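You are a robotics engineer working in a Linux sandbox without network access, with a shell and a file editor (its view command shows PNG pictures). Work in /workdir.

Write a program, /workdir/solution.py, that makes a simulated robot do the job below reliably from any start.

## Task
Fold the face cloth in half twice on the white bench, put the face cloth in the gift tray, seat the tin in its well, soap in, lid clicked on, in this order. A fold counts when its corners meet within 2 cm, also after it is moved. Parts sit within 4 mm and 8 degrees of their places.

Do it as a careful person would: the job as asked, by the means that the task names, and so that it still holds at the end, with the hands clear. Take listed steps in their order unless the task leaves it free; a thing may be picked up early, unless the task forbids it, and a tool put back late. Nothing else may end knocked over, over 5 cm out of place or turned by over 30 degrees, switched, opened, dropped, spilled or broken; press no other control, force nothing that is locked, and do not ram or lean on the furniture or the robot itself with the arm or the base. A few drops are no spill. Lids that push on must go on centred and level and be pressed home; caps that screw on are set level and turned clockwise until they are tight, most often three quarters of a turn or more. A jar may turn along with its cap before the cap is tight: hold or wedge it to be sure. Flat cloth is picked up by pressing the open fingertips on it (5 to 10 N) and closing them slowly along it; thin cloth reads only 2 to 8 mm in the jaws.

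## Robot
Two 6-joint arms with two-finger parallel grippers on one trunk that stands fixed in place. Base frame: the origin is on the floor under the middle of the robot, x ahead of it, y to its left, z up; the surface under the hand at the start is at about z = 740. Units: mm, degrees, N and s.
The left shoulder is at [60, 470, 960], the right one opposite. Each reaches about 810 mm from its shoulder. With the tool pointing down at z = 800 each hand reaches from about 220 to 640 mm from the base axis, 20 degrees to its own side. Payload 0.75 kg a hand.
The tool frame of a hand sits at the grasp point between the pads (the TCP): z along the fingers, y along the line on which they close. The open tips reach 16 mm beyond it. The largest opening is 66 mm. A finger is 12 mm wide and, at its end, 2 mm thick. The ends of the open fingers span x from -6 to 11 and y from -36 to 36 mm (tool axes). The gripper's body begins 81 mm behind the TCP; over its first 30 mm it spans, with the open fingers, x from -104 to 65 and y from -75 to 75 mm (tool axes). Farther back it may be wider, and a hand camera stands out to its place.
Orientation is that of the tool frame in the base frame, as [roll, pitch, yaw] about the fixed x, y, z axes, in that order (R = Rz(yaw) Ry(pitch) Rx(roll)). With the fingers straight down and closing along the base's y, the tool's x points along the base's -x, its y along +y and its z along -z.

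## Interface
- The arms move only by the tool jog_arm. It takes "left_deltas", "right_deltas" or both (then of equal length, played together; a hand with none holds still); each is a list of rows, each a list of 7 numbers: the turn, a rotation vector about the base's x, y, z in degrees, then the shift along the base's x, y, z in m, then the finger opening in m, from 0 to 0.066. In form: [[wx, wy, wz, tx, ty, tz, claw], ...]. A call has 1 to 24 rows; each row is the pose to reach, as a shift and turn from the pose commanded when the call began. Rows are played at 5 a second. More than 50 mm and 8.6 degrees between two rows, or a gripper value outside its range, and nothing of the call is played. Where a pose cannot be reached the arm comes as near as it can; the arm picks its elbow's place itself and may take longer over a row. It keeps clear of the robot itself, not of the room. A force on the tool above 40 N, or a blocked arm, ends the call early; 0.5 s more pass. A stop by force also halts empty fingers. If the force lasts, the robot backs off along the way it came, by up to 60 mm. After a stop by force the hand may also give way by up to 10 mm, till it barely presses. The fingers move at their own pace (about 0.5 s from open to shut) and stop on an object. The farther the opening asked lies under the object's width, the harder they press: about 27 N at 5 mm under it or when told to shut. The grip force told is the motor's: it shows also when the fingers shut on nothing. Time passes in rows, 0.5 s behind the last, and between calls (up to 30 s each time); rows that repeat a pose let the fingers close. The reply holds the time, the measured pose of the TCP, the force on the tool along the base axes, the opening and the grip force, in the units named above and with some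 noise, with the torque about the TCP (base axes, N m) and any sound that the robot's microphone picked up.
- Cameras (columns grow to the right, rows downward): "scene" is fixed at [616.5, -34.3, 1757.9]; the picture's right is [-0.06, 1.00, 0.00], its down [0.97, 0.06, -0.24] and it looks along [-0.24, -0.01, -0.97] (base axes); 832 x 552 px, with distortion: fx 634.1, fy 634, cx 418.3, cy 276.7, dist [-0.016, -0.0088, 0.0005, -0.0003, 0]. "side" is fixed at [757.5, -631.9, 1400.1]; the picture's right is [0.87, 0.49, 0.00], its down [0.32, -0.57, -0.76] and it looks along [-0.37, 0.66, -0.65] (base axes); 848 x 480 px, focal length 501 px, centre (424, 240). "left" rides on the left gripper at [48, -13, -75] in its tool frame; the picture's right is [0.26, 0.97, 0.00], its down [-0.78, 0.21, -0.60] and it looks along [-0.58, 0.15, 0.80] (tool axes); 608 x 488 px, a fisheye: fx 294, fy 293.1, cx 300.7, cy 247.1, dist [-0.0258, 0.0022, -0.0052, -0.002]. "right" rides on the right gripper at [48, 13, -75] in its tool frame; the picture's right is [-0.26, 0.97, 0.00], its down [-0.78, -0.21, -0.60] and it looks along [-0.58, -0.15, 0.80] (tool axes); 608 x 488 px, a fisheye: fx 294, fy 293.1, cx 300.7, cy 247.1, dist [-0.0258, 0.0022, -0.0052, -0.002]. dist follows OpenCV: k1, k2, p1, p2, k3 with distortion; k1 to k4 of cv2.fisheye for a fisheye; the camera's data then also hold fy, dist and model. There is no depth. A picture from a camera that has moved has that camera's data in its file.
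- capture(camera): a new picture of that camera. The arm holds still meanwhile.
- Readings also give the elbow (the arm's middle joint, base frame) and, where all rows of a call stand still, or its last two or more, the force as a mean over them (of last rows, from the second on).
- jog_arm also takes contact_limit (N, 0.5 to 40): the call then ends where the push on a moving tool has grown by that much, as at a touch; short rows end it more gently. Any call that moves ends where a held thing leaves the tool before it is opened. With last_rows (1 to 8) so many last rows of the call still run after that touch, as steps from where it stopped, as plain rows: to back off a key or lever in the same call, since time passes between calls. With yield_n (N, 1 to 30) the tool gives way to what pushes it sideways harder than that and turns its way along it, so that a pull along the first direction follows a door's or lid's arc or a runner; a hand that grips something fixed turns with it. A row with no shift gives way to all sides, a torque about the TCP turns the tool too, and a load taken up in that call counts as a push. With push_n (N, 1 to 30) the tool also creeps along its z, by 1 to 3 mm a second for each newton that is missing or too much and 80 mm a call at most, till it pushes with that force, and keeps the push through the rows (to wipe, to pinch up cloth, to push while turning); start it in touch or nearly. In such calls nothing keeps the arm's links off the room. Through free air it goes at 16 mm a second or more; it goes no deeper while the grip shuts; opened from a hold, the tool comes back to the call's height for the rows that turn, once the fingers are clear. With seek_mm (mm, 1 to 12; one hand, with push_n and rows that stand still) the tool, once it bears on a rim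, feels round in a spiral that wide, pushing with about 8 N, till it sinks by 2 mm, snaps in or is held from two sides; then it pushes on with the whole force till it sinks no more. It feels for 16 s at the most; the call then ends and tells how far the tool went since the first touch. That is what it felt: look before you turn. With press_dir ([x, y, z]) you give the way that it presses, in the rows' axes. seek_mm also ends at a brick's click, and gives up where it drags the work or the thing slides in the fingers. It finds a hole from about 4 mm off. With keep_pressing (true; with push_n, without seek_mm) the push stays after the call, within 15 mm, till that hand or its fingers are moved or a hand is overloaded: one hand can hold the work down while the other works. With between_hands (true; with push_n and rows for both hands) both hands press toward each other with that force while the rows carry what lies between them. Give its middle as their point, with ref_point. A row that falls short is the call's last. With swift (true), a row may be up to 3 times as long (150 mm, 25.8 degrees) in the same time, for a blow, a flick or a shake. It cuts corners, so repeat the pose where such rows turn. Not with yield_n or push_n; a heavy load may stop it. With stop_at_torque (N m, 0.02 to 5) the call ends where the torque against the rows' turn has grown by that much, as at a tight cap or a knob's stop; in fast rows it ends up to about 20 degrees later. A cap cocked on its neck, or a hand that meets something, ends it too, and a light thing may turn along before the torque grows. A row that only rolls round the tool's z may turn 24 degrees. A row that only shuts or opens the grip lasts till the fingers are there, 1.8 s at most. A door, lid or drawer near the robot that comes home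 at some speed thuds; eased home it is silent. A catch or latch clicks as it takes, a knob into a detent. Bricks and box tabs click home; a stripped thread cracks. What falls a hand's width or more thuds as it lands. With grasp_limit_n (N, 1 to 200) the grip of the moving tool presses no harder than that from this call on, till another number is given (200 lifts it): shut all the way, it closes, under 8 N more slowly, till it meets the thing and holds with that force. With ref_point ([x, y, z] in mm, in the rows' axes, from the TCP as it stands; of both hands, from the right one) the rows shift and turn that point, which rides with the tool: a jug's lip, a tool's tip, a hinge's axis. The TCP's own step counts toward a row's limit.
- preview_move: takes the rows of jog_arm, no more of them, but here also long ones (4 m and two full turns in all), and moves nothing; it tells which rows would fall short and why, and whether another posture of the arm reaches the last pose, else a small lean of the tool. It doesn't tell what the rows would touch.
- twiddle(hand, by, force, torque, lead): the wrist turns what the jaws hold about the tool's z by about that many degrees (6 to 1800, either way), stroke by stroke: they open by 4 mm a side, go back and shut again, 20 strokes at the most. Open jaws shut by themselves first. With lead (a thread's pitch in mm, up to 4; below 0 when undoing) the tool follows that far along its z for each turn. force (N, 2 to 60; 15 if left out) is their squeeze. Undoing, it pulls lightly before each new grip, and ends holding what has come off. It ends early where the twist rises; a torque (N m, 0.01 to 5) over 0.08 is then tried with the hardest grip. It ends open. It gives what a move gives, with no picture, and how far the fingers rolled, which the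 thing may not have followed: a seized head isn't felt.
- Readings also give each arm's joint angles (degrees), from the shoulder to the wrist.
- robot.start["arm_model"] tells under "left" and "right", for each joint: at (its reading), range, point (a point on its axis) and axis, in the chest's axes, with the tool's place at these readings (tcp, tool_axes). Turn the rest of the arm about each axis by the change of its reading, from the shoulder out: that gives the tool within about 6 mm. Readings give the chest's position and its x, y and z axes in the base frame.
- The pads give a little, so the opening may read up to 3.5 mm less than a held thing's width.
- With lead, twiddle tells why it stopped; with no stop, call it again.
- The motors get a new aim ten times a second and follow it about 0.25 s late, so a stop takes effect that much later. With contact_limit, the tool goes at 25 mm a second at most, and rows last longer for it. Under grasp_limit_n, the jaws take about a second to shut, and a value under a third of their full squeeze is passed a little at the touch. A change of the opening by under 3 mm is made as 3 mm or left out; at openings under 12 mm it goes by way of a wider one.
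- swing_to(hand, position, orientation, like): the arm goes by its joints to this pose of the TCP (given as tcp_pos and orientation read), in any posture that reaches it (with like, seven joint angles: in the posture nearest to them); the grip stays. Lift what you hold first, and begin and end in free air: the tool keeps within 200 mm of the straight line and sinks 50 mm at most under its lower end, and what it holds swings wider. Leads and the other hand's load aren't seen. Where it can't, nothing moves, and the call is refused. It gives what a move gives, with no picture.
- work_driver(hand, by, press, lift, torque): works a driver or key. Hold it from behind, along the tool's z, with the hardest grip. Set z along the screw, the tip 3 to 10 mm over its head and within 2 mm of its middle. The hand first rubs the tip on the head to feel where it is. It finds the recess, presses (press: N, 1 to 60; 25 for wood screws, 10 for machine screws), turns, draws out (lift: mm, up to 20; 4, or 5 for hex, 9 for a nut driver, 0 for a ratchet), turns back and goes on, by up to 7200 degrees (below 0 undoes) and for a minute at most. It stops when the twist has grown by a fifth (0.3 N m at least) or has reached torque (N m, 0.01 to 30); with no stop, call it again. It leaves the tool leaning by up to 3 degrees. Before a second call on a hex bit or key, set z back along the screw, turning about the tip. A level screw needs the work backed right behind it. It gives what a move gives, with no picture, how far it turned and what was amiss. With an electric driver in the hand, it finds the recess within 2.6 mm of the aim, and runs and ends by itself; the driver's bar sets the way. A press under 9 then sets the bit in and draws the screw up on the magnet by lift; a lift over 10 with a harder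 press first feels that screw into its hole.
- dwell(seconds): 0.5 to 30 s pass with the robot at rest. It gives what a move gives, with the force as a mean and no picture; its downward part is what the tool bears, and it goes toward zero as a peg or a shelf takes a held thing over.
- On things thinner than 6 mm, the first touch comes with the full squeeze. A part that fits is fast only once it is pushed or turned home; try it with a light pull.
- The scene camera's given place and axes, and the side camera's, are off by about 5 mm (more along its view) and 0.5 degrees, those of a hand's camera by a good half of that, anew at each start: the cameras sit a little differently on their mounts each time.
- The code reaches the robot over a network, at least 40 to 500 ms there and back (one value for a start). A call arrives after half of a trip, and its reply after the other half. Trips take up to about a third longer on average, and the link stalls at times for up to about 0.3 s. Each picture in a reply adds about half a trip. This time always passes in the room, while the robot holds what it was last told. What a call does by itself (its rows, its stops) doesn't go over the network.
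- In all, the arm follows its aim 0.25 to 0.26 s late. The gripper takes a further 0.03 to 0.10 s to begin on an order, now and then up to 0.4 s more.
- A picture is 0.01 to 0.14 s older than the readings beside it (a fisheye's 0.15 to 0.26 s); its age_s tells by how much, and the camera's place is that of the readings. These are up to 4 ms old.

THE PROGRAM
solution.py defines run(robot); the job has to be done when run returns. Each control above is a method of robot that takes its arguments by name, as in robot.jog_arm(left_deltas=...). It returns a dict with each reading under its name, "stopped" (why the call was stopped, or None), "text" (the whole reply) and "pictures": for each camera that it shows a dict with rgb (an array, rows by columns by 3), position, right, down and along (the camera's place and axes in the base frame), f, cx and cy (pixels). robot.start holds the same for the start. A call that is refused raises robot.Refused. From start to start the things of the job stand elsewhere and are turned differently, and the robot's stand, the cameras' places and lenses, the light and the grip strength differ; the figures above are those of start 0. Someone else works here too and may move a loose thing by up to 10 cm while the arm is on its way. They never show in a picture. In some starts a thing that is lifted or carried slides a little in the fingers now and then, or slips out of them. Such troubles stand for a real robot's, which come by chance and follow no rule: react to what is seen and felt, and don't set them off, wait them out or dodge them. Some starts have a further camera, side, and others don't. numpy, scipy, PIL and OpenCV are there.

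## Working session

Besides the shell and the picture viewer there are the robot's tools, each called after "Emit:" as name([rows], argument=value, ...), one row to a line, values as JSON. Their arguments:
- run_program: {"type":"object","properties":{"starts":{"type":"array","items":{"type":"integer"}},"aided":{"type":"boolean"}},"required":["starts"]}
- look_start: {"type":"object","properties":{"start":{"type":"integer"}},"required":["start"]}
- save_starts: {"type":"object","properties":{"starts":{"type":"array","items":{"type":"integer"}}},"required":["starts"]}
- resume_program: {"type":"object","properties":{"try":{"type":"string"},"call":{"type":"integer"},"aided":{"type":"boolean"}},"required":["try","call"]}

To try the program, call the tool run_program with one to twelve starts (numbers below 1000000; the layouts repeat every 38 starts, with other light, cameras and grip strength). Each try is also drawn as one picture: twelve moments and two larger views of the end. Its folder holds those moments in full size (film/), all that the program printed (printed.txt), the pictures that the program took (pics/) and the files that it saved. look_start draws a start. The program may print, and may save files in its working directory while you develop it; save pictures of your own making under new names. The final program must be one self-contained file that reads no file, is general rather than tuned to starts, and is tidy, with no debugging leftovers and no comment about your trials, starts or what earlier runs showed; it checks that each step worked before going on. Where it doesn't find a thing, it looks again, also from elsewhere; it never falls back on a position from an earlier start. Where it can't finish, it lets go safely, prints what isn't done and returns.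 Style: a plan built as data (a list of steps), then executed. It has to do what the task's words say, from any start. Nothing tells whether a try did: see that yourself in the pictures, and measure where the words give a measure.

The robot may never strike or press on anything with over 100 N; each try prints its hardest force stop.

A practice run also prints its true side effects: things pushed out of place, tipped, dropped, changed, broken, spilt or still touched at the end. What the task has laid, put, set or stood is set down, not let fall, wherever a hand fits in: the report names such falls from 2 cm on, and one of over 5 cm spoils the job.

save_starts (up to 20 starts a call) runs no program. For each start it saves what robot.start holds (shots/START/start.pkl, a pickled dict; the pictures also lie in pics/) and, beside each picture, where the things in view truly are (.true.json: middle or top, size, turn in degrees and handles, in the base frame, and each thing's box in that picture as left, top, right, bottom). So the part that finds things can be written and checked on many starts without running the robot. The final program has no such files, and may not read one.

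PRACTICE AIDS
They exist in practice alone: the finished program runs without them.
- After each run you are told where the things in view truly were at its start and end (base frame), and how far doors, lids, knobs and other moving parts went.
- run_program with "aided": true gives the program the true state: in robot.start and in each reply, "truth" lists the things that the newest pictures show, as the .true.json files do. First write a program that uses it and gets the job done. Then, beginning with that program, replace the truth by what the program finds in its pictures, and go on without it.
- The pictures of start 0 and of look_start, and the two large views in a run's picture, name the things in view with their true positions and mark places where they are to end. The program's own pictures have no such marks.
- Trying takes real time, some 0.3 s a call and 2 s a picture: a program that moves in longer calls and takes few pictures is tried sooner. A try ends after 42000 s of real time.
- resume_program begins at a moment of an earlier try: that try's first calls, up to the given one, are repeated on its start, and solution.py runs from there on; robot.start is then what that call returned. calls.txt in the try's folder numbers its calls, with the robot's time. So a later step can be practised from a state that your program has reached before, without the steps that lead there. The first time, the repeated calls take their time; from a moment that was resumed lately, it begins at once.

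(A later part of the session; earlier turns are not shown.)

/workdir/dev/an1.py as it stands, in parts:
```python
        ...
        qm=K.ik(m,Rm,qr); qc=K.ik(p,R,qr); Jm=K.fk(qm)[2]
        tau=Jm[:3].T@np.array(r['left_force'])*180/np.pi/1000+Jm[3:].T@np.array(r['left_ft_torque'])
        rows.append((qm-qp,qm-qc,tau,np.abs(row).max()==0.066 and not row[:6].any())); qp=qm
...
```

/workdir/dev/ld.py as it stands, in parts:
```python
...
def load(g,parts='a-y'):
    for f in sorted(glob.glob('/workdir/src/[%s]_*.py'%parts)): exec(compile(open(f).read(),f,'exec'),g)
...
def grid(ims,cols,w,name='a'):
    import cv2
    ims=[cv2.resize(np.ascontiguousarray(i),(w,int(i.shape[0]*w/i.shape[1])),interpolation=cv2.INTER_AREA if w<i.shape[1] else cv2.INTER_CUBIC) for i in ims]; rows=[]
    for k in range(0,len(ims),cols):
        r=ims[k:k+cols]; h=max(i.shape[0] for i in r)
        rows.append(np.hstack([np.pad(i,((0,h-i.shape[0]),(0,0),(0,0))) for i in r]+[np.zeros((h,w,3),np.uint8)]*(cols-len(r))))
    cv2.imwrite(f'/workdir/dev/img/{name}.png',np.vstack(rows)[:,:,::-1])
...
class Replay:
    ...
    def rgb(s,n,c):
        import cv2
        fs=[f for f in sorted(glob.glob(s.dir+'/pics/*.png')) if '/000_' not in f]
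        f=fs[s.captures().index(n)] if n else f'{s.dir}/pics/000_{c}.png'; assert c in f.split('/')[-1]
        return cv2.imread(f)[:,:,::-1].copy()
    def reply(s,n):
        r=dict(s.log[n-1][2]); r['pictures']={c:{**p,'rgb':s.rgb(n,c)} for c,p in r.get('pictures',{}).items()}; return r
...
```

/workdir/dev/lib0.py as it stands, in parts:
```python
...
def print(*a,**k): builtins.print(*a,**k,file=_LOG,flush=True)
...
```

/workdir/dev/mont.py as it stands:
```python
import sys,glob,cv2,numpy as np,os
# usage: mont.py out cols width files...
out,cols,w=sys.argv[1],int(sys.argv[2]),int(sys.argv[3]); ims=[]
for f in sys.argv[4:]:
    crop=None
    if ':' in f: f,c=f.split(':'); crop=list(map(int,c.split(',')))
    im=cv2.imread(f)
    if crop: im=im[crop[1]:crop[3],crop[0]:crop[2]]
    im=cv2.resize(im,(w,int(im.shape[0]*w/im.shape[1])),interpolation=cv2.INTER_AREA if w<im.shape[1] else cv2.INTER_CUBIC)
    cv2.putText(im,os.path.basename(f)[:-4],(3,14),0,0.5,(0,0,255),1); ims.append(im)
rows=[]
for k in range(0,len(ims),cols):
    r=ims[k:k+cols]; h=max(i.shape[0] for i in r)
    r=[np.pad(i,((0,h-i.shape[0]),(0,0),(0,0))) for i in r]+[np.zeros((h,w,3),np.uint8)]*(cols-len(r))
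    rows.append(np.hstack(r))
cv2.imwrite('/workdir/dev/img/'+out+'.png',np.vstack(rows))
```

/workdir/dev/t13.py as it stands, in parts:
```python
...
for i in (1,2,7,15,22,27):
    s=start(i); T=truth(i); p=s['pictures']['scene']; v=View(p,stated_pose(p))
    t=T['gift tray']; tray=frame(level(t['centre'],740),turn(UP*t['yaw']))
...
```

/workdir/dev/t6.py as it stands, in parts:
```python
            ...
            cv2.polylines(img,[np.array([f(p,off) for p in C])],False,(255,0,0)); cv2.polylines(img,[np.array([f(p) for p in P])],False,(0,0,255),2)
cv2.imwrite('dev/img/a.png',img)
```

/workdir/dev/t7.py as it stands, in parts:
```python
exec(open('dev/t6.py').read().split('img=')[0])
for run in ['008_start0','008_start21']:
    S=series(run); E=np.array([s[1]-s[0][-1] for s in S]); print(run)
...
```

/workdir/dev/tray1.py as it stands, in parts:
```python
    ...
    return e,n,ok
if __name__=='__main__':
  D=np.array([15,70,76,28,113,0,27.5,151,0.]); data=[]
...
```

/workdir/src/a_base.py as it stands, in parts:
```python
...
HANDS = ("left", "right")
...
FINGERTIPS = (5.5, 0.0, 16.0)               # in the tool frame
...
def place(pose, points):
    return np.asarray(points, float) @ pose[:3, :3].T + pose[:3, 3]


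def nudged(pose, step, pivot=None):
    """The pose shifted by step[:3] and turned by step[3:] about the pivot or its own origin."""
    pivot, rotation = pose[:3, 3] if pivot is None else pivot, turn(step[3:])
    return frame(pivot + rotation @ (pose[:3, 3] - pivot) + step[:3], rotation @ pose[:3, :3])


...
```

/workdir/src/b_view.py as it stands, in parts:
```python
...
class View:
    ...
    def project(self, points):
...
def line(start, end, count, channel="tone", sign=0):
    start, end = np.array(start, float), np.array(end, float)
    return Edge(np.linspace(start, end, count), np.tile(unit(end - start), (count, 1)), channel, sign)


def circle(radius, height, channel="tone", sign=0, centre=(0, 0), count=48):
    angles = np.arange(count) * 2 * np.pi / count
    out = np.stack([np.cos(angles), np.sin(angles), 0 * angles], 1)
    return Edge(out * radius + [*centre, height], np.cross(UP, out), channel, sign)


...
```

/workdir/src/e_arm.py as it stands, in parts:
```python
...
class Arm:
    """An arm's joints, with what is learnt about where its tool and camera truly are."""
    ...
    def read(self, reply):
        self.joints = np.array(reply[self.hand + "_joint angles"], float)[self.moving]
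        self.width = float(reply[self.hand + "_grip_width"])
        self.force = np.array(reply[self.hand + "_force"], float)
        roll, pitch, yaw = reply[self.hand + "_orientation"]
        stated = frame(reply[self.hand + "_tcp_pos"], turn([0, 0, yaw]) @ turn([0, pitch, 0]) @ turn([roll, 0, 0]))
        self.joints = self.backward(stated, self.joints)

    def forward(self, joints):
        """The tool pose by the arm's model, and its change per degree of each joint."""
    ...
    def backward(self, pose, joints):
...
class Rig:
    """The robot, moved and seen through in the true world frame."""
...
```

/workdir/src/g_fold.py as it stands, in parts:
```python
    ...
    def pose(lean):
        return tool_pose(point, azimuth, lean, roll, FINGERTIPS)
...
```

```bash
cd /workdir; cat > dev/t14.py <<'EOF'
from ld import *
load(globals())
import matplotlib; matplotlib.use('Agg'); import matplotlib.pyplot as plt
def series(run,hand):
    R=Replay(run); a=Arm(hand,R.start); cmd=a.forward(a.joints)[0]; out=[]; qprev=a.joints
    for name,k,r in R.log:
        if 'time' not in r: continue
        if hand+'_deltas' in k:
            if r['stopped'] or 'push_n' in k: break
            d=np.array(k[hand+'_deltas'][-1]); cmd=nudged(cmd,np.r_[d[3:6]*1000,d[:3]])
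        a.read(r); qc=a.backward(cmd,a.joints); J=a.forward(a.joints)[1]
        w=np.r_[np.array(r[hand+'_force'])/1000*180/np.pi,r[hand+'_ft_torque']]
        out.append(np.r_[qc-a.joints,J.T@w,a.joints-qprev,r['time']]); qprev=a.joints
    return np.array(out)
if __name__=='__main__':
  fig,ax=plt.subplots(3,6,figsize=(18,9))
  for i,run in enumerate(['008_start0','008_start21','007_start5']):
    D=series(run,'left')
    for j in range(6): ax[i,j].scatter(D[:,j],D[:,6+j],c=np.clip(D[:,12+j],-.3,.3),s=10,cmap='coolwarm'); ax[i,j].grid()
  plt.tight_layout(); plt.savefig('dev/img/a.png',dpi=85)
EOF
python3 dev/t14.py
```

```text
Traceback (most recent call last):
  File "/workdir/dev/t14.py", line 3, in <module>
    import matplotlib; matplotlib.use('Agg'); import matplotlib.pyplot as plt
    ^^^^^^^^^^^^^^^^^
ModuleNotFoundError: No module named 'matplotlib'
```

View /workdir/dev/img/a.png

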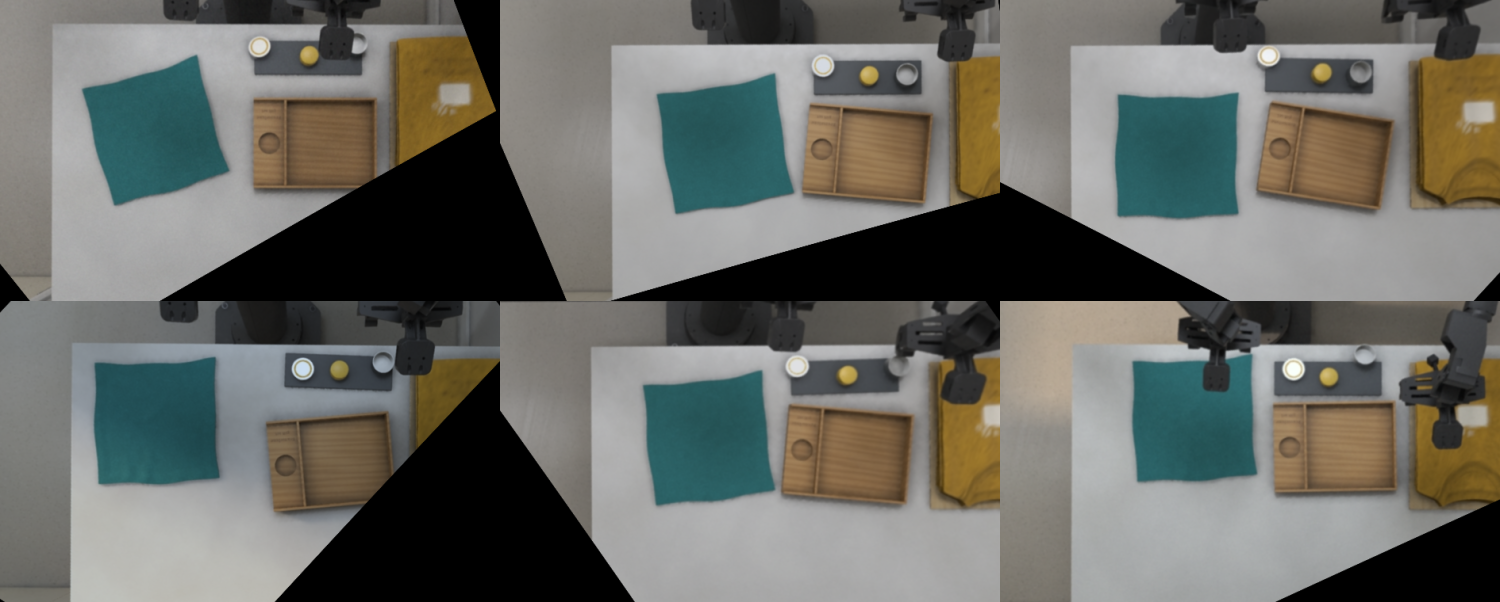

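```bash
cd /workdir; cat >> dev/ld.py <<'EOF'
def scatter(x,y,c=None,title='',w=300,h=240,lines=False):
    import cv2
    im=np.full((h,w,3),255,np.uint8); x,y=np.asarray(x,float),np.asarray(y,float)
    lo=np.array([x.min(),y.min()]); hi=np.array([x.max(),y.max()]); sp=np.maximum(hi-lo,1e-6)
    f=lambda a,b:(int(10+(a-lo[0])/sp[0]*(w-20)),int(h-22-(b-lo[1])/sp[1]*(h-44)))
    cv2.line(im,f(lo[0],0),f(hi[0],0),(200,200,200)); cv2.line(im,f(0,lo[1]),f(0,hi[1]),(200,200,200))
    for i in range(len(x)):
        u=0 if c is None else float(np.clip(c[i],-1,1)); cv2.circle(im,f(x[i],y[i]),2,(int(120+135*u),int(120-120*abs(u)),int(120-135*u)) if abs(u)<.88 else ((255,0,0) if u>0 else (0,0,255)),-1)
    cv2.putText(im,'%s y %.2f..%.2f'%(title,lo[1],hi[1]),(4,13),0,.42,(0,0,0)); cv2.putText(im,'x %.2f..%.2f'%(lo[0],hi[0]),(4,h-5),0,.42,(0,0,0)); cv2.rectangle(im,(0,0),(w-1,h-1),(0,0,0)); return im
EOF
python3 - <<'EOF'
s=open('/workdir/dev/t14.py').read()
s=s.replace("import matplotlib; matplotlib.use('Agg'); import matplotlib.pyplot as plt\n","")
s=s[:s.index("  fig,ax")]+'''  ims=[]
  for run in ['008_start0','008_start21','007_start5']:
    D=series(run,'left'); ims+=[scatter(D[:,j],D[:,6+j],D[:,12+j]/.3,'J%d'%j,260,220) for j in range(6)]
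  grid(ims,6,260)
'''
open('/workdir/dev/t14.py','w').write(s)
EOF
python3 dev/t14.py
```

```text
(no output)
```

View /workdir/dev/img/a.png

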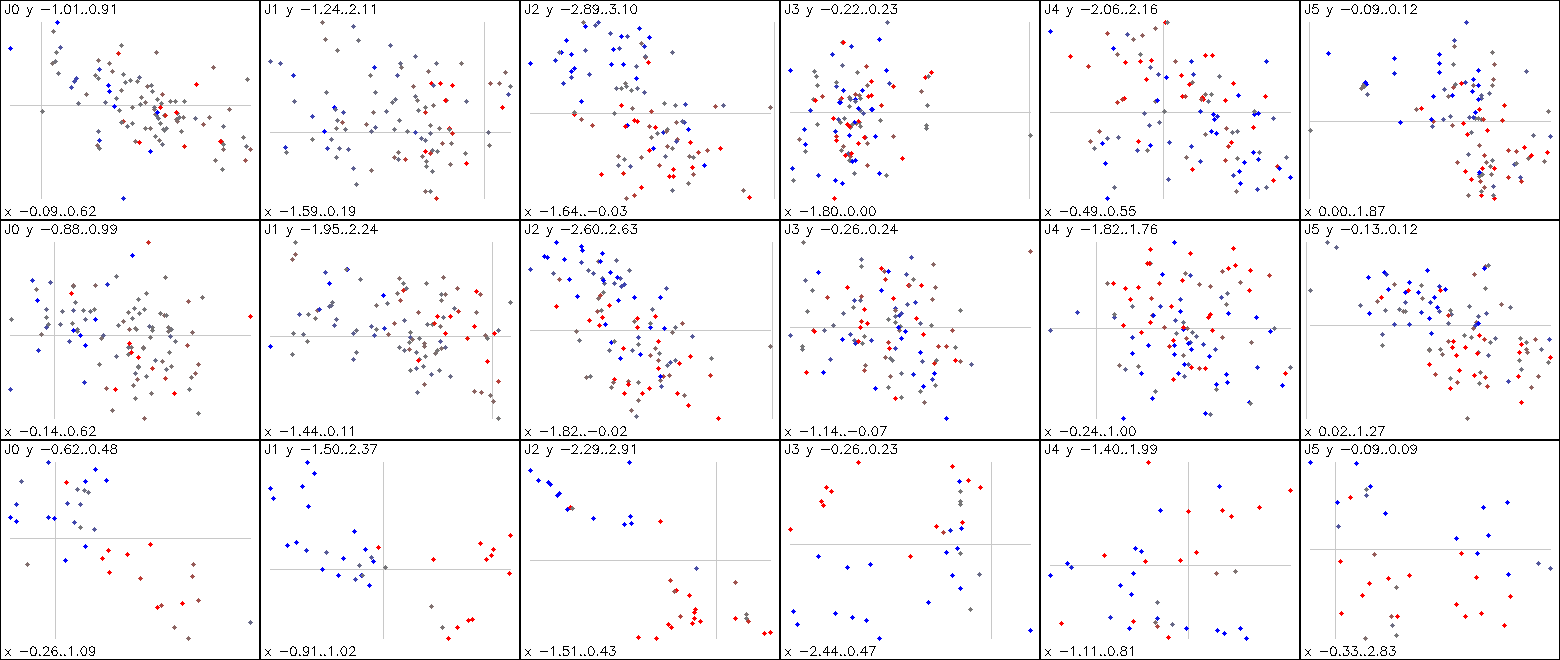

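```bash
cd /workdir; cat > dev/t15.py <<'EOF'
from ld import *
load(globals())
for run in ['008_start0','008_start21','008_start37']:
    R=Replay(run); a=Arm('left',R.start); cmd=a.forward(a.joints)[0]; X=[];Y=[]
    for name,k,r in R.log:
        if 'time' not in r: continue
        if 'left_deltas' in k:
            d=np.array(k['left_deltas'][-1]); cmd=nudged(cmd,np.r_[d[3:6]*1000,d[:3]])
        a.read(r); J=a.forward(a.joints)[1]
        X.append(a.backward(cmd,a.joints)-a.joints); Y.append(np.r_[r['left_force'],r['left_ft_torque']])
    X=np.diff(X,axis=0)[14:]; Y=np.diff(Y,axis=0)[14:]
    B=np.linalg.lstsq(X,Y,rcond=None)[0]; print(run,'resid',(Y-X@B).std(0),'of',Y.std(0))
    if run[-2:]=='t0':
        print(B); Jm=np.vstack([J[:3]/1000*180/np.pi,J[3:]]); print(Jm.T@B.T); print(np.linalg.inv(Jm.T).T)
    C=np.linalg.lstsq(Y,X,rcond=None)[0]; print('inverse resid',(X-Y@C).std(0),'of',X.std(0))
print(R.log[20][2]['text'][:900])
EOF
python3 dev/t15.py
```

```text
008_start0 resid [2.22 1.43 0.64 0.06 0.06 0.05] of [5.21 3.34 1.13 0.07 0.09 0.06]
[[  5.46  -1.87  -0.7    0.06   0.25  -0.14]
 [ -5.16   3.06   3.55  -0.01   0.02  -0.02]
 [ 13.03  -8.02   1.89   0.1    0.22  -0.03]
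 [  1.4   -1.     0.19   0.04  -0.02  -0.14]
 [ 16.19 -10.77   0.26   0.17   0.24  -0.02]
 [ -1.2    0.78   0.09  -0.    -0.09  -0.1 ]]
[[-0.78  0.25 -0.41  0.16 -0.13  0.13]
 [-0.07 -1.32 -2.86 -0.32 -2.38  0.06]
 [-1.21  0.61 -5.02 -0.57 -5.65  0.33]
 [-0.14  0.06  0.15 -0.06  0.21 -0.09]
 [-0.78  0.93 -2.77 -0.31 -3.39  0.2 ]
 [-0.08 -0.01  0.   -0.15  0.   -0.12]]
[[-1.01 -1.59 -0.    0.3  -0.19  0.12]
 [ 3.07 -1.94 -1.48  0.29  0.52 -0.08]
 [-5.87  3.71 -0.77 -0.74 -1.14  0.15]
 [ 0.07  0.87 -0.28 -1.3   0.56 -0.45]
 [ 2.9  -1.54  2.23  0.89  1.51 -0.22]
 [-0.69 -2.26  0.43  0.96 -0.21  1.34]]
inverse resid [0.1  0.16 0.23 0.18 0.22 0.25] of [0.12 0.26 0.27 0.18 0.29 0.27]
008_start21 resid [2.29 1.58 0.82 0.06 0.08 0.04] of [4.92 3.21 1.05 0.08 0.11 0.06]
inverse resid [0.12 0.18 0.22 0.19 0.24 0.22] of [0.14 0.26 0.31 0.2  0.27 0.25]
008_start37 resid [2.55 1.57 0.62 0.06 0.08 0.04] of [5.78 3.64 1.1  0.07 0.09 0.05]
inverse resid [0.13 0.16 0.23 0.15 0.26 0.19] of [0.15 0.3  0.31 0.17 0.29 0.21]
time: 44.2
left_tcp_pos: [554.5, 137.6, 836.5]
left_orientation: [-178.4, 20.3, 134.7]
left_force: [0.7, -1.3, -0.7]
left_ft_torque: [-0.02, -0.07, 0.06]
left_grip_width: 65.9
left_finger_force: 0.1
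left_joint angles: [31.9, 43.9, 0.0, 67.9, 8.1, 49.1, -18.0]
left_elbow: [273.1, 337.7, 1135.0]
right_tcp_pos: [336.6, -480.7, 975.4]
right_orientation: [178.7, 0.5, 179.8]
right_force: [1.3, -0.6, 0.7]
right_ft_torque: [0.0, 0.04, 0.02]
right_grip_width: 65.9
right_finger_force: 0.0
right_joint angles: [-3.2, -13.2, 0.0, 120.8, 1.4, 72.1, -3.4]
right_elbow: [50.0, -469.1, 1266.0]
left joints allow a turn about the tool's z of: [150.0, -190.0]
chest position: [-0.0, -0.2, 960.0]
chest axes: [[1.0, 0.0, 0.0], [0.0, 1.0, 0.0], [0.0, 0.0, 1.0]]
```

```bash
cd /workdir; cat > dev/t16.py <<'EOF'
from ld import *
load(globals())
rows=[]
for run in sorted(glob.glob('runs/00[79]_*')):
  R=Replay(run[5:])
  for hand in HANDS:
    a=Arm(hand,R.start); last=np.zeros(6); clean=False
    for name,k,r in R.log:
        if 'time' not in r: continue
        q0=a.joints; p0=a.forward(q0)[0]; a.read(r)
        if hand+'_deltas' not in k: continue
        if r['stopped'] or 'push_n' in k: clean=False; continue
        d=np.array(k[hand+'_deltas'][-1]); dc=a.backward(nudged(p0,np.r_[d[3:6]*1000,d[:3]]),q0)-q0
        if clean and np.abs(d[3:6]).max()<.04 and np.abs(d[:3]).max()<5 and len(k[hand+'_deltas'])<=3 and np.abs(dc).max()>0: rows.append((dc,a.joints-q0,last.copy(),clean))
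        if len(k[hand+'_deltas'])>3: clean=1; last=np.sign(dc)
        elif clean: clean=2; last=np.where(np.abs(dc)>.1,np.sign(dc),last)
D=[np.array([r[i] for r in rows]) for i in range(4)]
ims=[]
for c in (1,2):
  m=D[3]==c
  for j in range(6):
    s=D[2][m,j]; ims.append(scatter(np.clip(D[0][m,j]*s,-3,3),np.clip((D[1][m,j]-D[0][m,j])*s,-2,2),s,'J%d'%j,390,300))
grid(ims,4,390)
EOF
python3 dev/t16.py
```

```text
(no output)
```

View /workdir/dev/img/a.png

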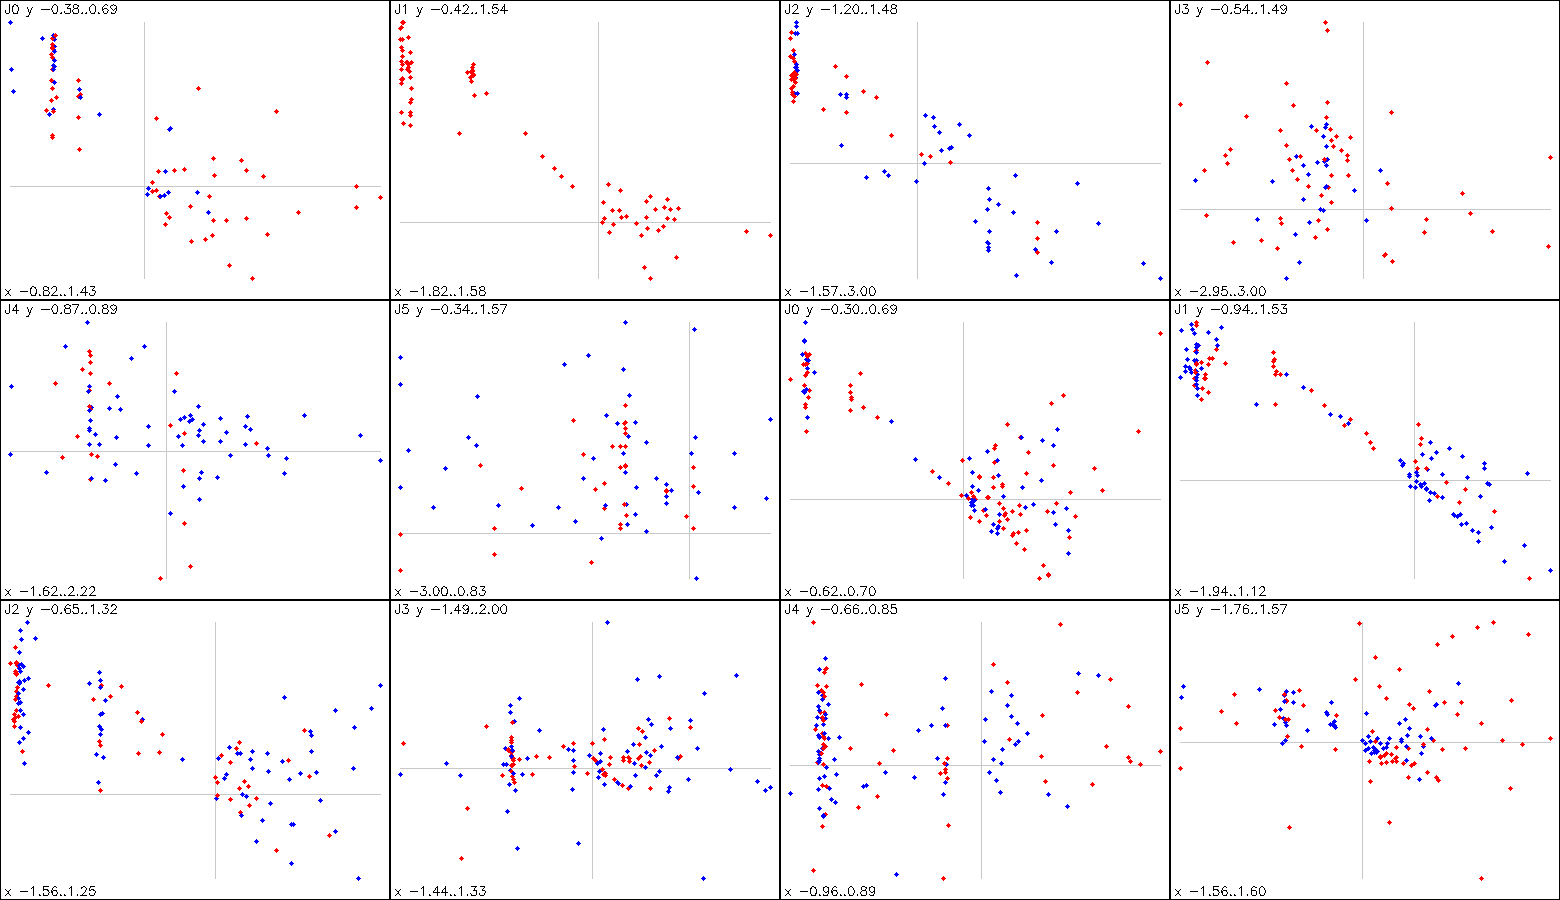

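```bash
cd /workdir; cat > dev/t17.py <<'EOF'
from ld import *
load(globals())
for run in sorted(glob.glob('runs/009_*')):
  R=Replay(run[5:]); t=0; rig=Rig(R)
  for h,a in rig.arms.items(): a.offsets,a.shift,a.mount=R.d['cal'][h]
  for i,(name,k,r) in enumerate(R.log):
    if 'time' not in r: continue
    before={h:place(a.pose,FINGERTIPS) for h,a in rig.arms.items()}
    for a in rig.arms.values(): a.read(r)
    if 'push_n' in k:
        h='left' if 'left_deltas' in k else 'right'; a=rig.arms[h]; tip=place(a.pose,FINGERTIPS)
        extra=[l for l in r['text'].split('\n') if not l.startswith(('left','right','chest','time'))]
        print(run[9:],i+1,h[0],'dt %.1f'%(r['time']-t),'z %.1f -> %.1f'%(before[h][2],tip[2]),'dxy',(tip-before[h])[:2].round(1),'lean %.0f roll %.1f'%(np.degrees(np.arcsin(-a.pose[2,0])),np.degrees(np.arcsin(a.pose[2,1]))),'Fz',a.force[2],'w',a.width,extra or '')
    t=r['time']
EOF
python3 dev/t17.py; python3 dev/mont.py dev/img/a.png 4 400 runs/009_start9/pics/{036_left,037_right,046_left,047_right,057_right,063_right,067_right,068_side,074_side,079_left,083_left,085_left,087_side,089_left,091_side,094_side}.png
```

```text
start0 25 l dt 2.5 z 754.1 -> 746.9 dxy [ 0.6 -2. ] lean 13 roll -0.2 Fz 3.4 w 0.0 
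start0 27 r dt 2.3 z 743.2 -> 742.7 dxy [5.1 1.7] lean 10 roll -0.6 Fz 9.0 w 7.3 
start15 26 l dt 2.4 z 762.0 -> 751.4 dxy [ 1.  -1.1] lean 16 roll 0.3 Fz 3.0 w 0.0 
start15 28 r dt 7.0 z 748.5 -> 747.7 dxy [4.9 1.2] lean 11 roll -0.4 Fz 8.1 w 4.2 
start17 26 l dt 11.8 z 742.3 -> 742.7 dxy [ 4.7 -5.4] lean 37 roll 0.1 Fz 8.9 w 4.8 
start17 28 r dt 2.8 z 745.2 -> 745.5 dxy [4.9 0.4] lean 9 roll -1.4 Fz 9.1 w 4.2 
start17 50 r dt 7.0 z 748.6 -> 748.3 dxy [4.  3.8] lean 1 roll 0.4 Fz 7.6 w 3.9 
start17 69 l dt 3.4 z 754.7 -> 751.2 dxy [ 4.8 -7. ] lean 6 roll -30.0 Fz 9.6 w 8.4 
start2 26 l dt 2.7 z 748.2 -> 744.8 dxy [ 3.3 -3.3] lean 11 roll 0.7 Fz 9.4 w 0.0 
start2 28 r dt 7.1 z 743.5 -> 742.8 dxy [3.8 3.7] lean 10 roll -0.4 Fz 8.9 w 4.2 
start21 26 l dt 1.8 z 744.7 -> 745.0 dxy [ 3.8 -2.1] lean 11 roll 1.2 Fz 8.5 w 4.2 
start21 28 r dt 4.4 z 740.7 -> 740.2 dxy [3.9 2.6] lean 11 roll -0.7 Fz 8.0 w 3.9 
start21 50 r dt 7.3 z 743.1 -> 742.3 dxy [3.6 4.7] lean 1 roll 0.9 Fz 9.4 w 8.7 
start21 70 l dt 7.4 z 756.6 -> 748.6 dxy [ 5.9 -4. ] lean 3 roll -28.9 Fz 8.7 w 8.8 
start31 26 l dt 7.8 z 746.1 -> 745.4 dxy [ 2.6 -4.3] lean 11 roll 0.5 Fz 8.0 w 5.0 
start31 28 r dt 3.0 z 741.4 -> 740.9 dxy [4.8 3.1] lean 11 roll -0.8 Fz 9.7 w 4.0 
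start31 51 r dt 7.8 z 743.0 -> 742.3 dxy [3.4 4.3] lean 1 roll 0.8 Fz 8.8 w 6.8 
start31 69 l dt 3.5 z 757.3 -> 749.8 dxy [ 2.5 -6. ] lean 1 roll -29.9 Fz 10.3 w 7.9 
start5 26 l dt 7.0 z 744.9 -> 744.4 dxy [ 4.8 -4.6] lean 12 roll 1.5 Fz 9.5 w 3.2 
start5 28 r dt 2.2 z 743.6 -> 743.6 dxy [5. 1.] lean 11 roll -1.0 Fz 7.1 w 4.2 
start9 25 l dt 11.7 z 745.7 -> 746.0 dxy [ 5.7 -3.4] lean 11 roll 1.1 Fz 9.0 w 4.6 
start9 27 r dt 7.8 z 741.5 -> 741.3 dxy [5.  2.2] lean 11 roll -1.0 Fz 8.7 w 3.8 
start9 49 r dt 6.7 z 743.6 -> 743.5 dxy [2.7 4.4] lean 1 roll 0.7 Fz 7.6 w 7.8 
start9 66 l dt 4.5 z 780.6 -> 753.8 dxy [ 4.1 -4.9] lean 16 roll -16.6 Fz 8.5 w 2.9 
```

View /workdir/dev/img/a.png

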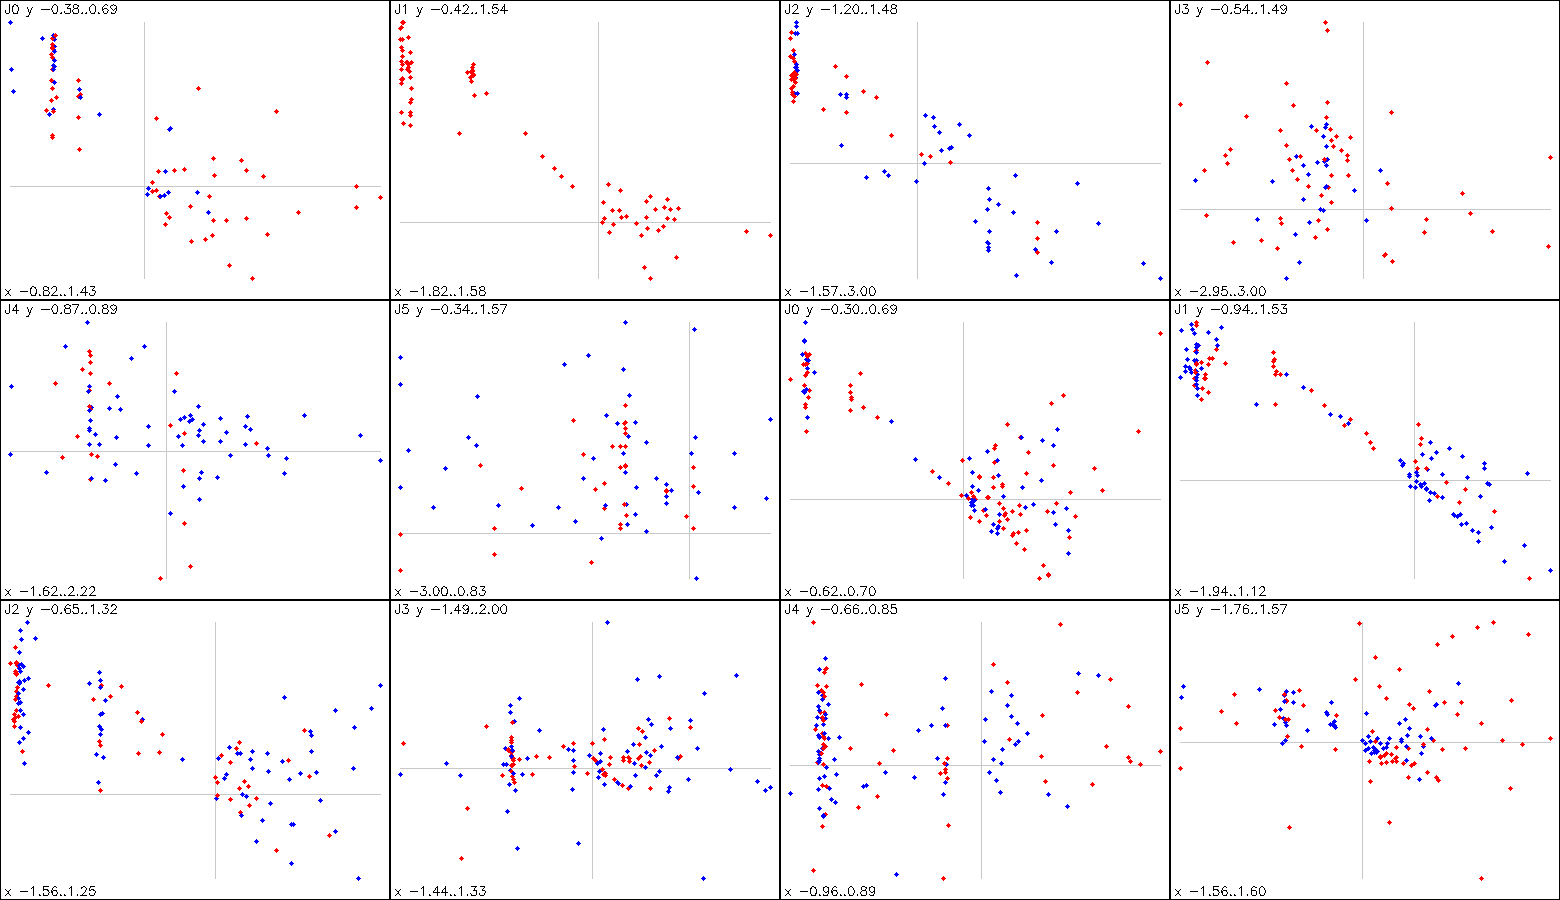

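```bash
cd /workdir; cat dev/mont.py | head -20; python3 dev/mont.py a 4 400 runs/009_start9/pics/{036_left,037_right,046_left,047_right,057_right,063_right,067_right,068_side,074_side,079_left,083_left,085_left,087_side,089_left,091_side,094_side}.png; ls -la dev/img/a.png
```

```text
import sys,glob,cv2,numpy as np,os
# usage: mont.py out cols width files...
out,cols,w=sys.argv[1],int(sys.argv[2]),int(sys.argv[3]); ims=[]
for f in sys.argv[4:]:
    crop=None
    if ':' in f: f,c=f.split(':'); crop=list(map(int,c.split(',')))
    im=cv2.imread(f)
    if crop: im=im[crop[1]:crop[3],crop[0]:crop[2]]
    im=cv2.resize(im,(w,int(im.shape[0]*w/im.shape[1])),interpolation=cv2.INTER_AREA if w<im.shape[1] else cv2.INTER_CUBIC)
    cv2.putText(im,os.path.basename(f)[:-4],(3,14),0,0.5,(0,0,255),1); ims.append(im)
rows=[]
for k in range(0,len(ims),cols):
    r=ims[k:k+cols]; h=max(i.shape[0] for i in r)
    r=[np.pad(i,((0,h-i.shape[0]),(0,0),(0,0))) for i in r]+[np.zeros((h,w,3),np.uint8)]*(cols-len(r))
    rows.append(np.hstack(r))
cv2.imwrite('/workdir/dev/img/'+out+'.png',np.vstack(rows))
-rw-r--r-- 1 agent agent 2367725 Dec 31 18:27 dev/img/a.png
```

View /workdir/dev/img/a.png

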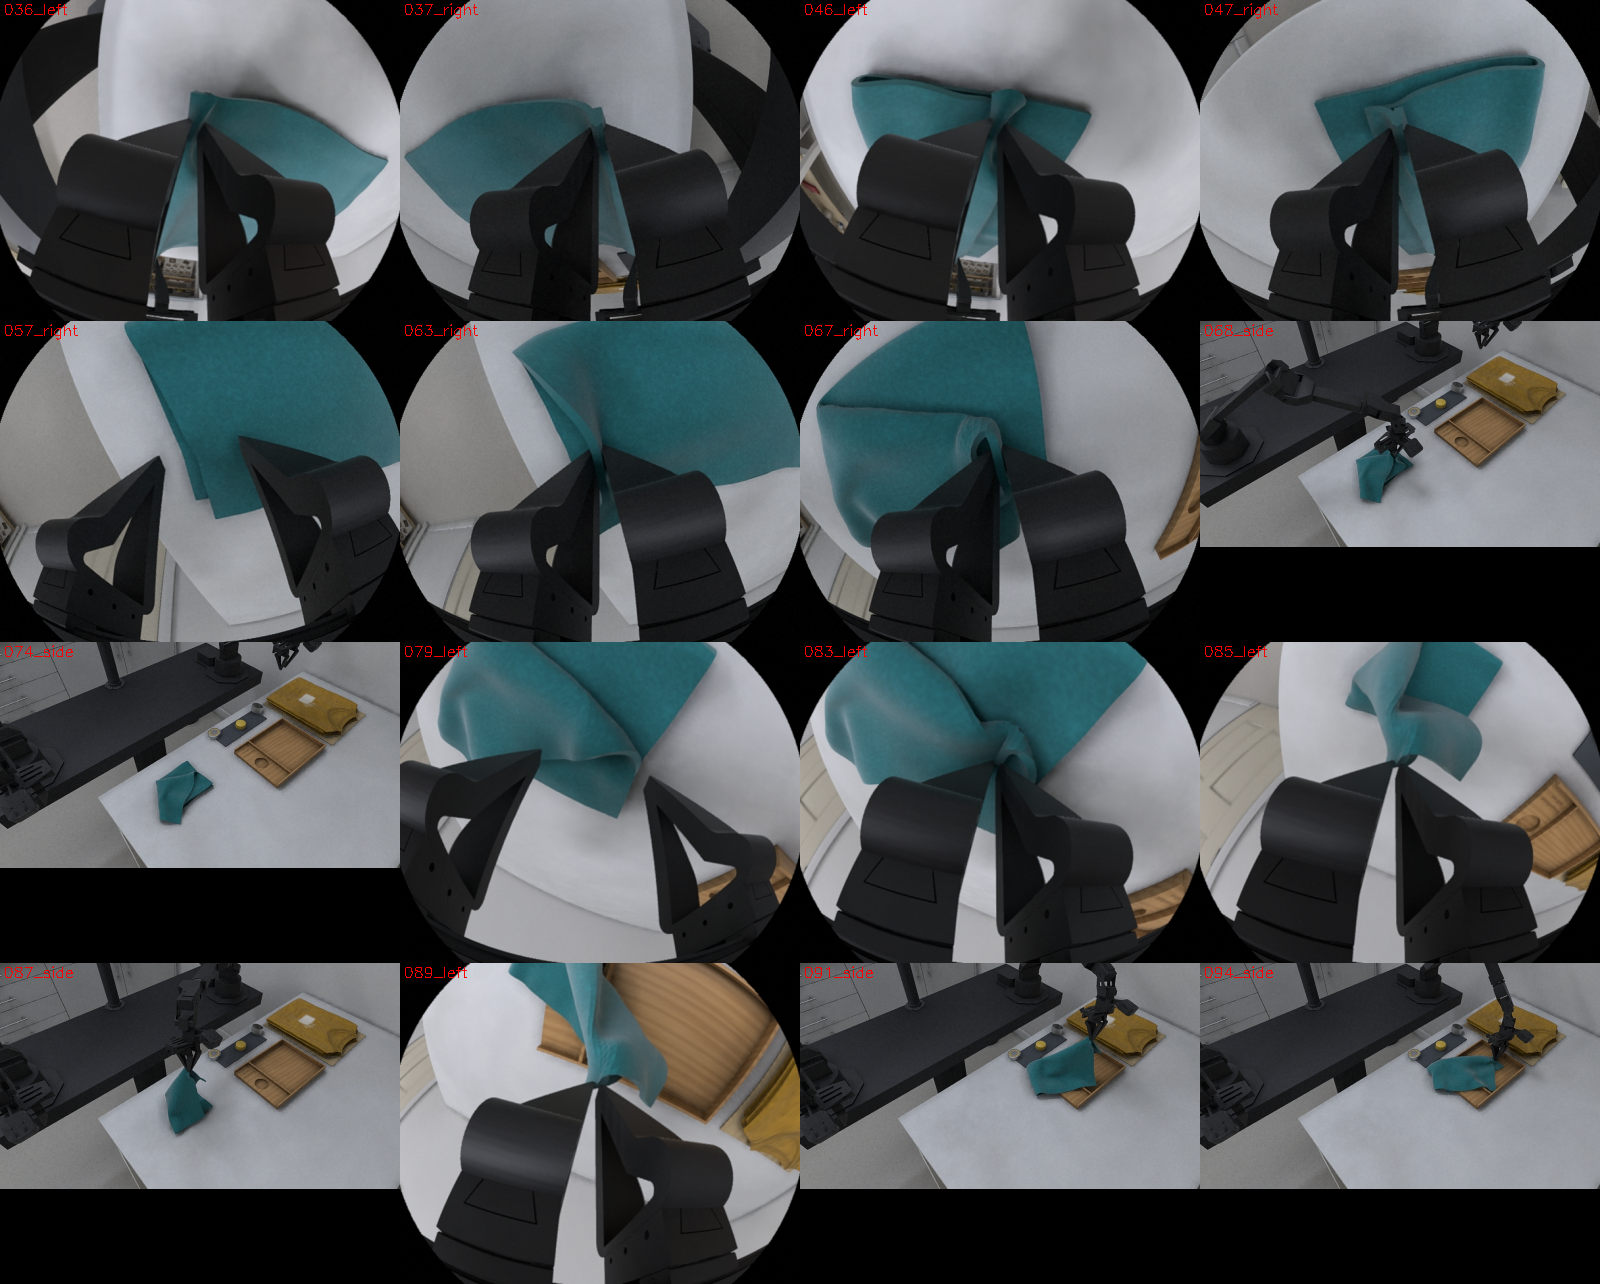

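```bash
cd /workdir; cat > dev/t18.py <<'EOF'
from ld import *
load(globals())
for run in sorted(glob.glob('runs/%s_*'%sys.argv[1])):
  R=Replay(run[5:]); print(run)
  for tag,n,c,tips,w,data,top in R.d['extra'].get('probe',[]):
    I=lambda a:' '.join('%4d'%round(x) for x in np.ravel(a))
    if tag in('lift1','drag','down1'): print('%-6s'%tag,n,'c0-L',I(c[0]-tips['left']),'| c1-R',I(c[1]-tips['right']),'| L-c3',I(tips['left']-c[3]),'| R-c2',I(tips['right']-c[2]),w)
    if tag in('lift2','down2'): print('%-6s'%tag,n,'c1-R',I(c[1]-tips['right']),'| c2-R',I(c[2]-tips['right']),'| R-c3',I(tips['right']-c[3]),w['right'])
EOF
python3 dev/t18.py 009 | grep -A5 -E "start(9|17|21|31)"; cat > dev/pm.py <<'EOF'
# pm.py cols width run:tag[:cam] ...   montage of the pictures taken at probes
from ld import *
import cv2
ims=[]
for a in sys.argv[3:]:
    run,tag,*cam=a.split(':'); R=Replay(run); pr=R.d['extra']['probe']
    for t in tag.split(','):
      for p in pr:
        if p[0]!=t: continue
        n=p[1]; got=[]
        while n>0 and R.log[n-1][0]=='capture': got.insert(0,n); n-=1
        for n in got:
            c=R.log[n-1][1]['camera']
            if cam and c not in cam[0].split(','): continue
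            im=R.rgb(n,c)
            if c in('scene','side'):
                G={}; load(G,'ab'); pic=R.reply(n)['pictures'][c]; v=G['View'](pic,G['stated_pose'](pic)); q=v.project(p[2].mean(0)).astype(int); r=110 if c=='side' else 130
                im=np.pad(im,((r,r),(r,r),(0,0)))[q[1]+r//5:q[1]+2*r-r//5,q[0]:q[0]+2*r]; im=cv2.resize(im,(608,488),interpolation=cv2.INTER_CUBIC)
            else: im=cv2.resize(im[20:380,80:528],(608,488))
            im=np.clip(255*(im/255.)**.8,0,255).astype(np.uint8)
            cv2.putText(im,'%s %s %s'%(run.split('start')[1],t,c),(5,22),0,.8,(255,0,0),2); ims.append(im)
grid(ims,int(sys.argv[1]),int(sys.argv[2]))
EOF
python3 dev/pm.py 4 400 009_start17:down1,fold1:left,right,side 009_start21:down1,lift2,down2,fold2,hover3,pinch3,lift3:left,right,side
```

```text
runs/009_start17
lift1  31 c0-L   -7    9    6 | c1-R    8   -8   -1 | L-c3 -236 -117   39 | R-c2 -257  -85   38 {'left': 4.5, 'right': 3.9}
drag   33 c0-L   -2   10   14 | c1-R    2   -9   -1 | L-c3 -214  -28  128 | R-c2 -219   13  124 {'left': 4.5, 'right': 3.9}
down1  40 c0-L   -3   13   11 | c1-R    5   -7   -1 | L-c3  -53  -18   11 | R-c2  -44   21   10 {'left': 4.5, 'right': 3.9}
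lift2  52 c1-R   15    0   11 | c2-R   79  -20  -32 | R-c3  -75 -279   32 3.3
down2  57 c1-R   12    0   10 | c2-R  117 -109  -18 | R-c3  -74  -32   18 3.3
--
runs/009_start21
lift1  31 c0-L   -1   19   -1 | c1-R   -5  -20    3 | L-c3 -262   22   41 | R-c2 -259   63   38 {'left': 4.2, 'right': 3.8}
drag   33 c0-L   -2   19    0 | c1-R   -1  -21    2 | L-c3 -212  -18  121 | R-c2 -208   31  128 {'left': 4.1, 'right': 3.8}
down1  39 c0-L   -2   20    0 | c1-R   -2  -20    3 | L-c3  -53  -17   10 | R-c2  -49   31   11 {'left': 4.1, 'right': 3.8}
lift2  52 c1-R   64  -21   15 | c2-R   45  -25    2 | R-c3  -65 -264   32 8.4
down2  58 c1-R   61  -20   27 | c2-R   45  -25    4 | R-c3  -66  -36   18 8.3
runs/009_start31
lift1  31 c0-L    1   22   -1 | c1-R   -7  -18    2 | L-c3 -260    8   41 | R-c2 -260   46   40 {'left': 5.0, 'right': 4.0}
drag   33 c0-L    0   23   -1 | c1-R   -5  -18    1 | L-c3 -208  -15  124 | R-c2 -212   28  121 {'left': 5.0, 'right': 4.0}
down1  39 c0-L    1   22   -2 | c1-R   -6  -18    2 | L-c3  -50  -16   11 | R-c2  -44   29   11 {'left': 5.0, 'right': 4.0}
lift2  53 c1-R   62  -12   27 | c2-R   43  -24    1 | R-c3  -63 -264   33 6.8
down2  57 c1-R   54   30   34 | c2-R   44  -20    7 | R-c3  -58  -20   18 6.8
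--
runs/009_start9
lift1  30 c0-L   -4   16   -5 | c1-R    1  -14    2 | L-c3 -263  -13   43 | R-c2 -262   25   39 {'left': 4.6, 'right': 3.8}
drag   32 c0-L   -4   17   -6 | c1-R    1  -12    3 | L-c3 -208  -20  122 | R-c2 -212   27  125 {'left': 4.6, 'right': 3.8}
down1  39 c0-L   -4   16   -4 | c1-R    0  -15    1 | L-c3  -53  -18   11 | R-c2  -43   29   10 {'left': 4.6, 'right': 3.8}
lift2  51 c1-R   62  -25   13 | c2-R   64  -28  -31 | R-c3  -71 -267   31 3.0
down2  55 c1-R   55  -21   30 | c2-R  109 -152  -17 | R-c3  -63  -30   17 3.0
```

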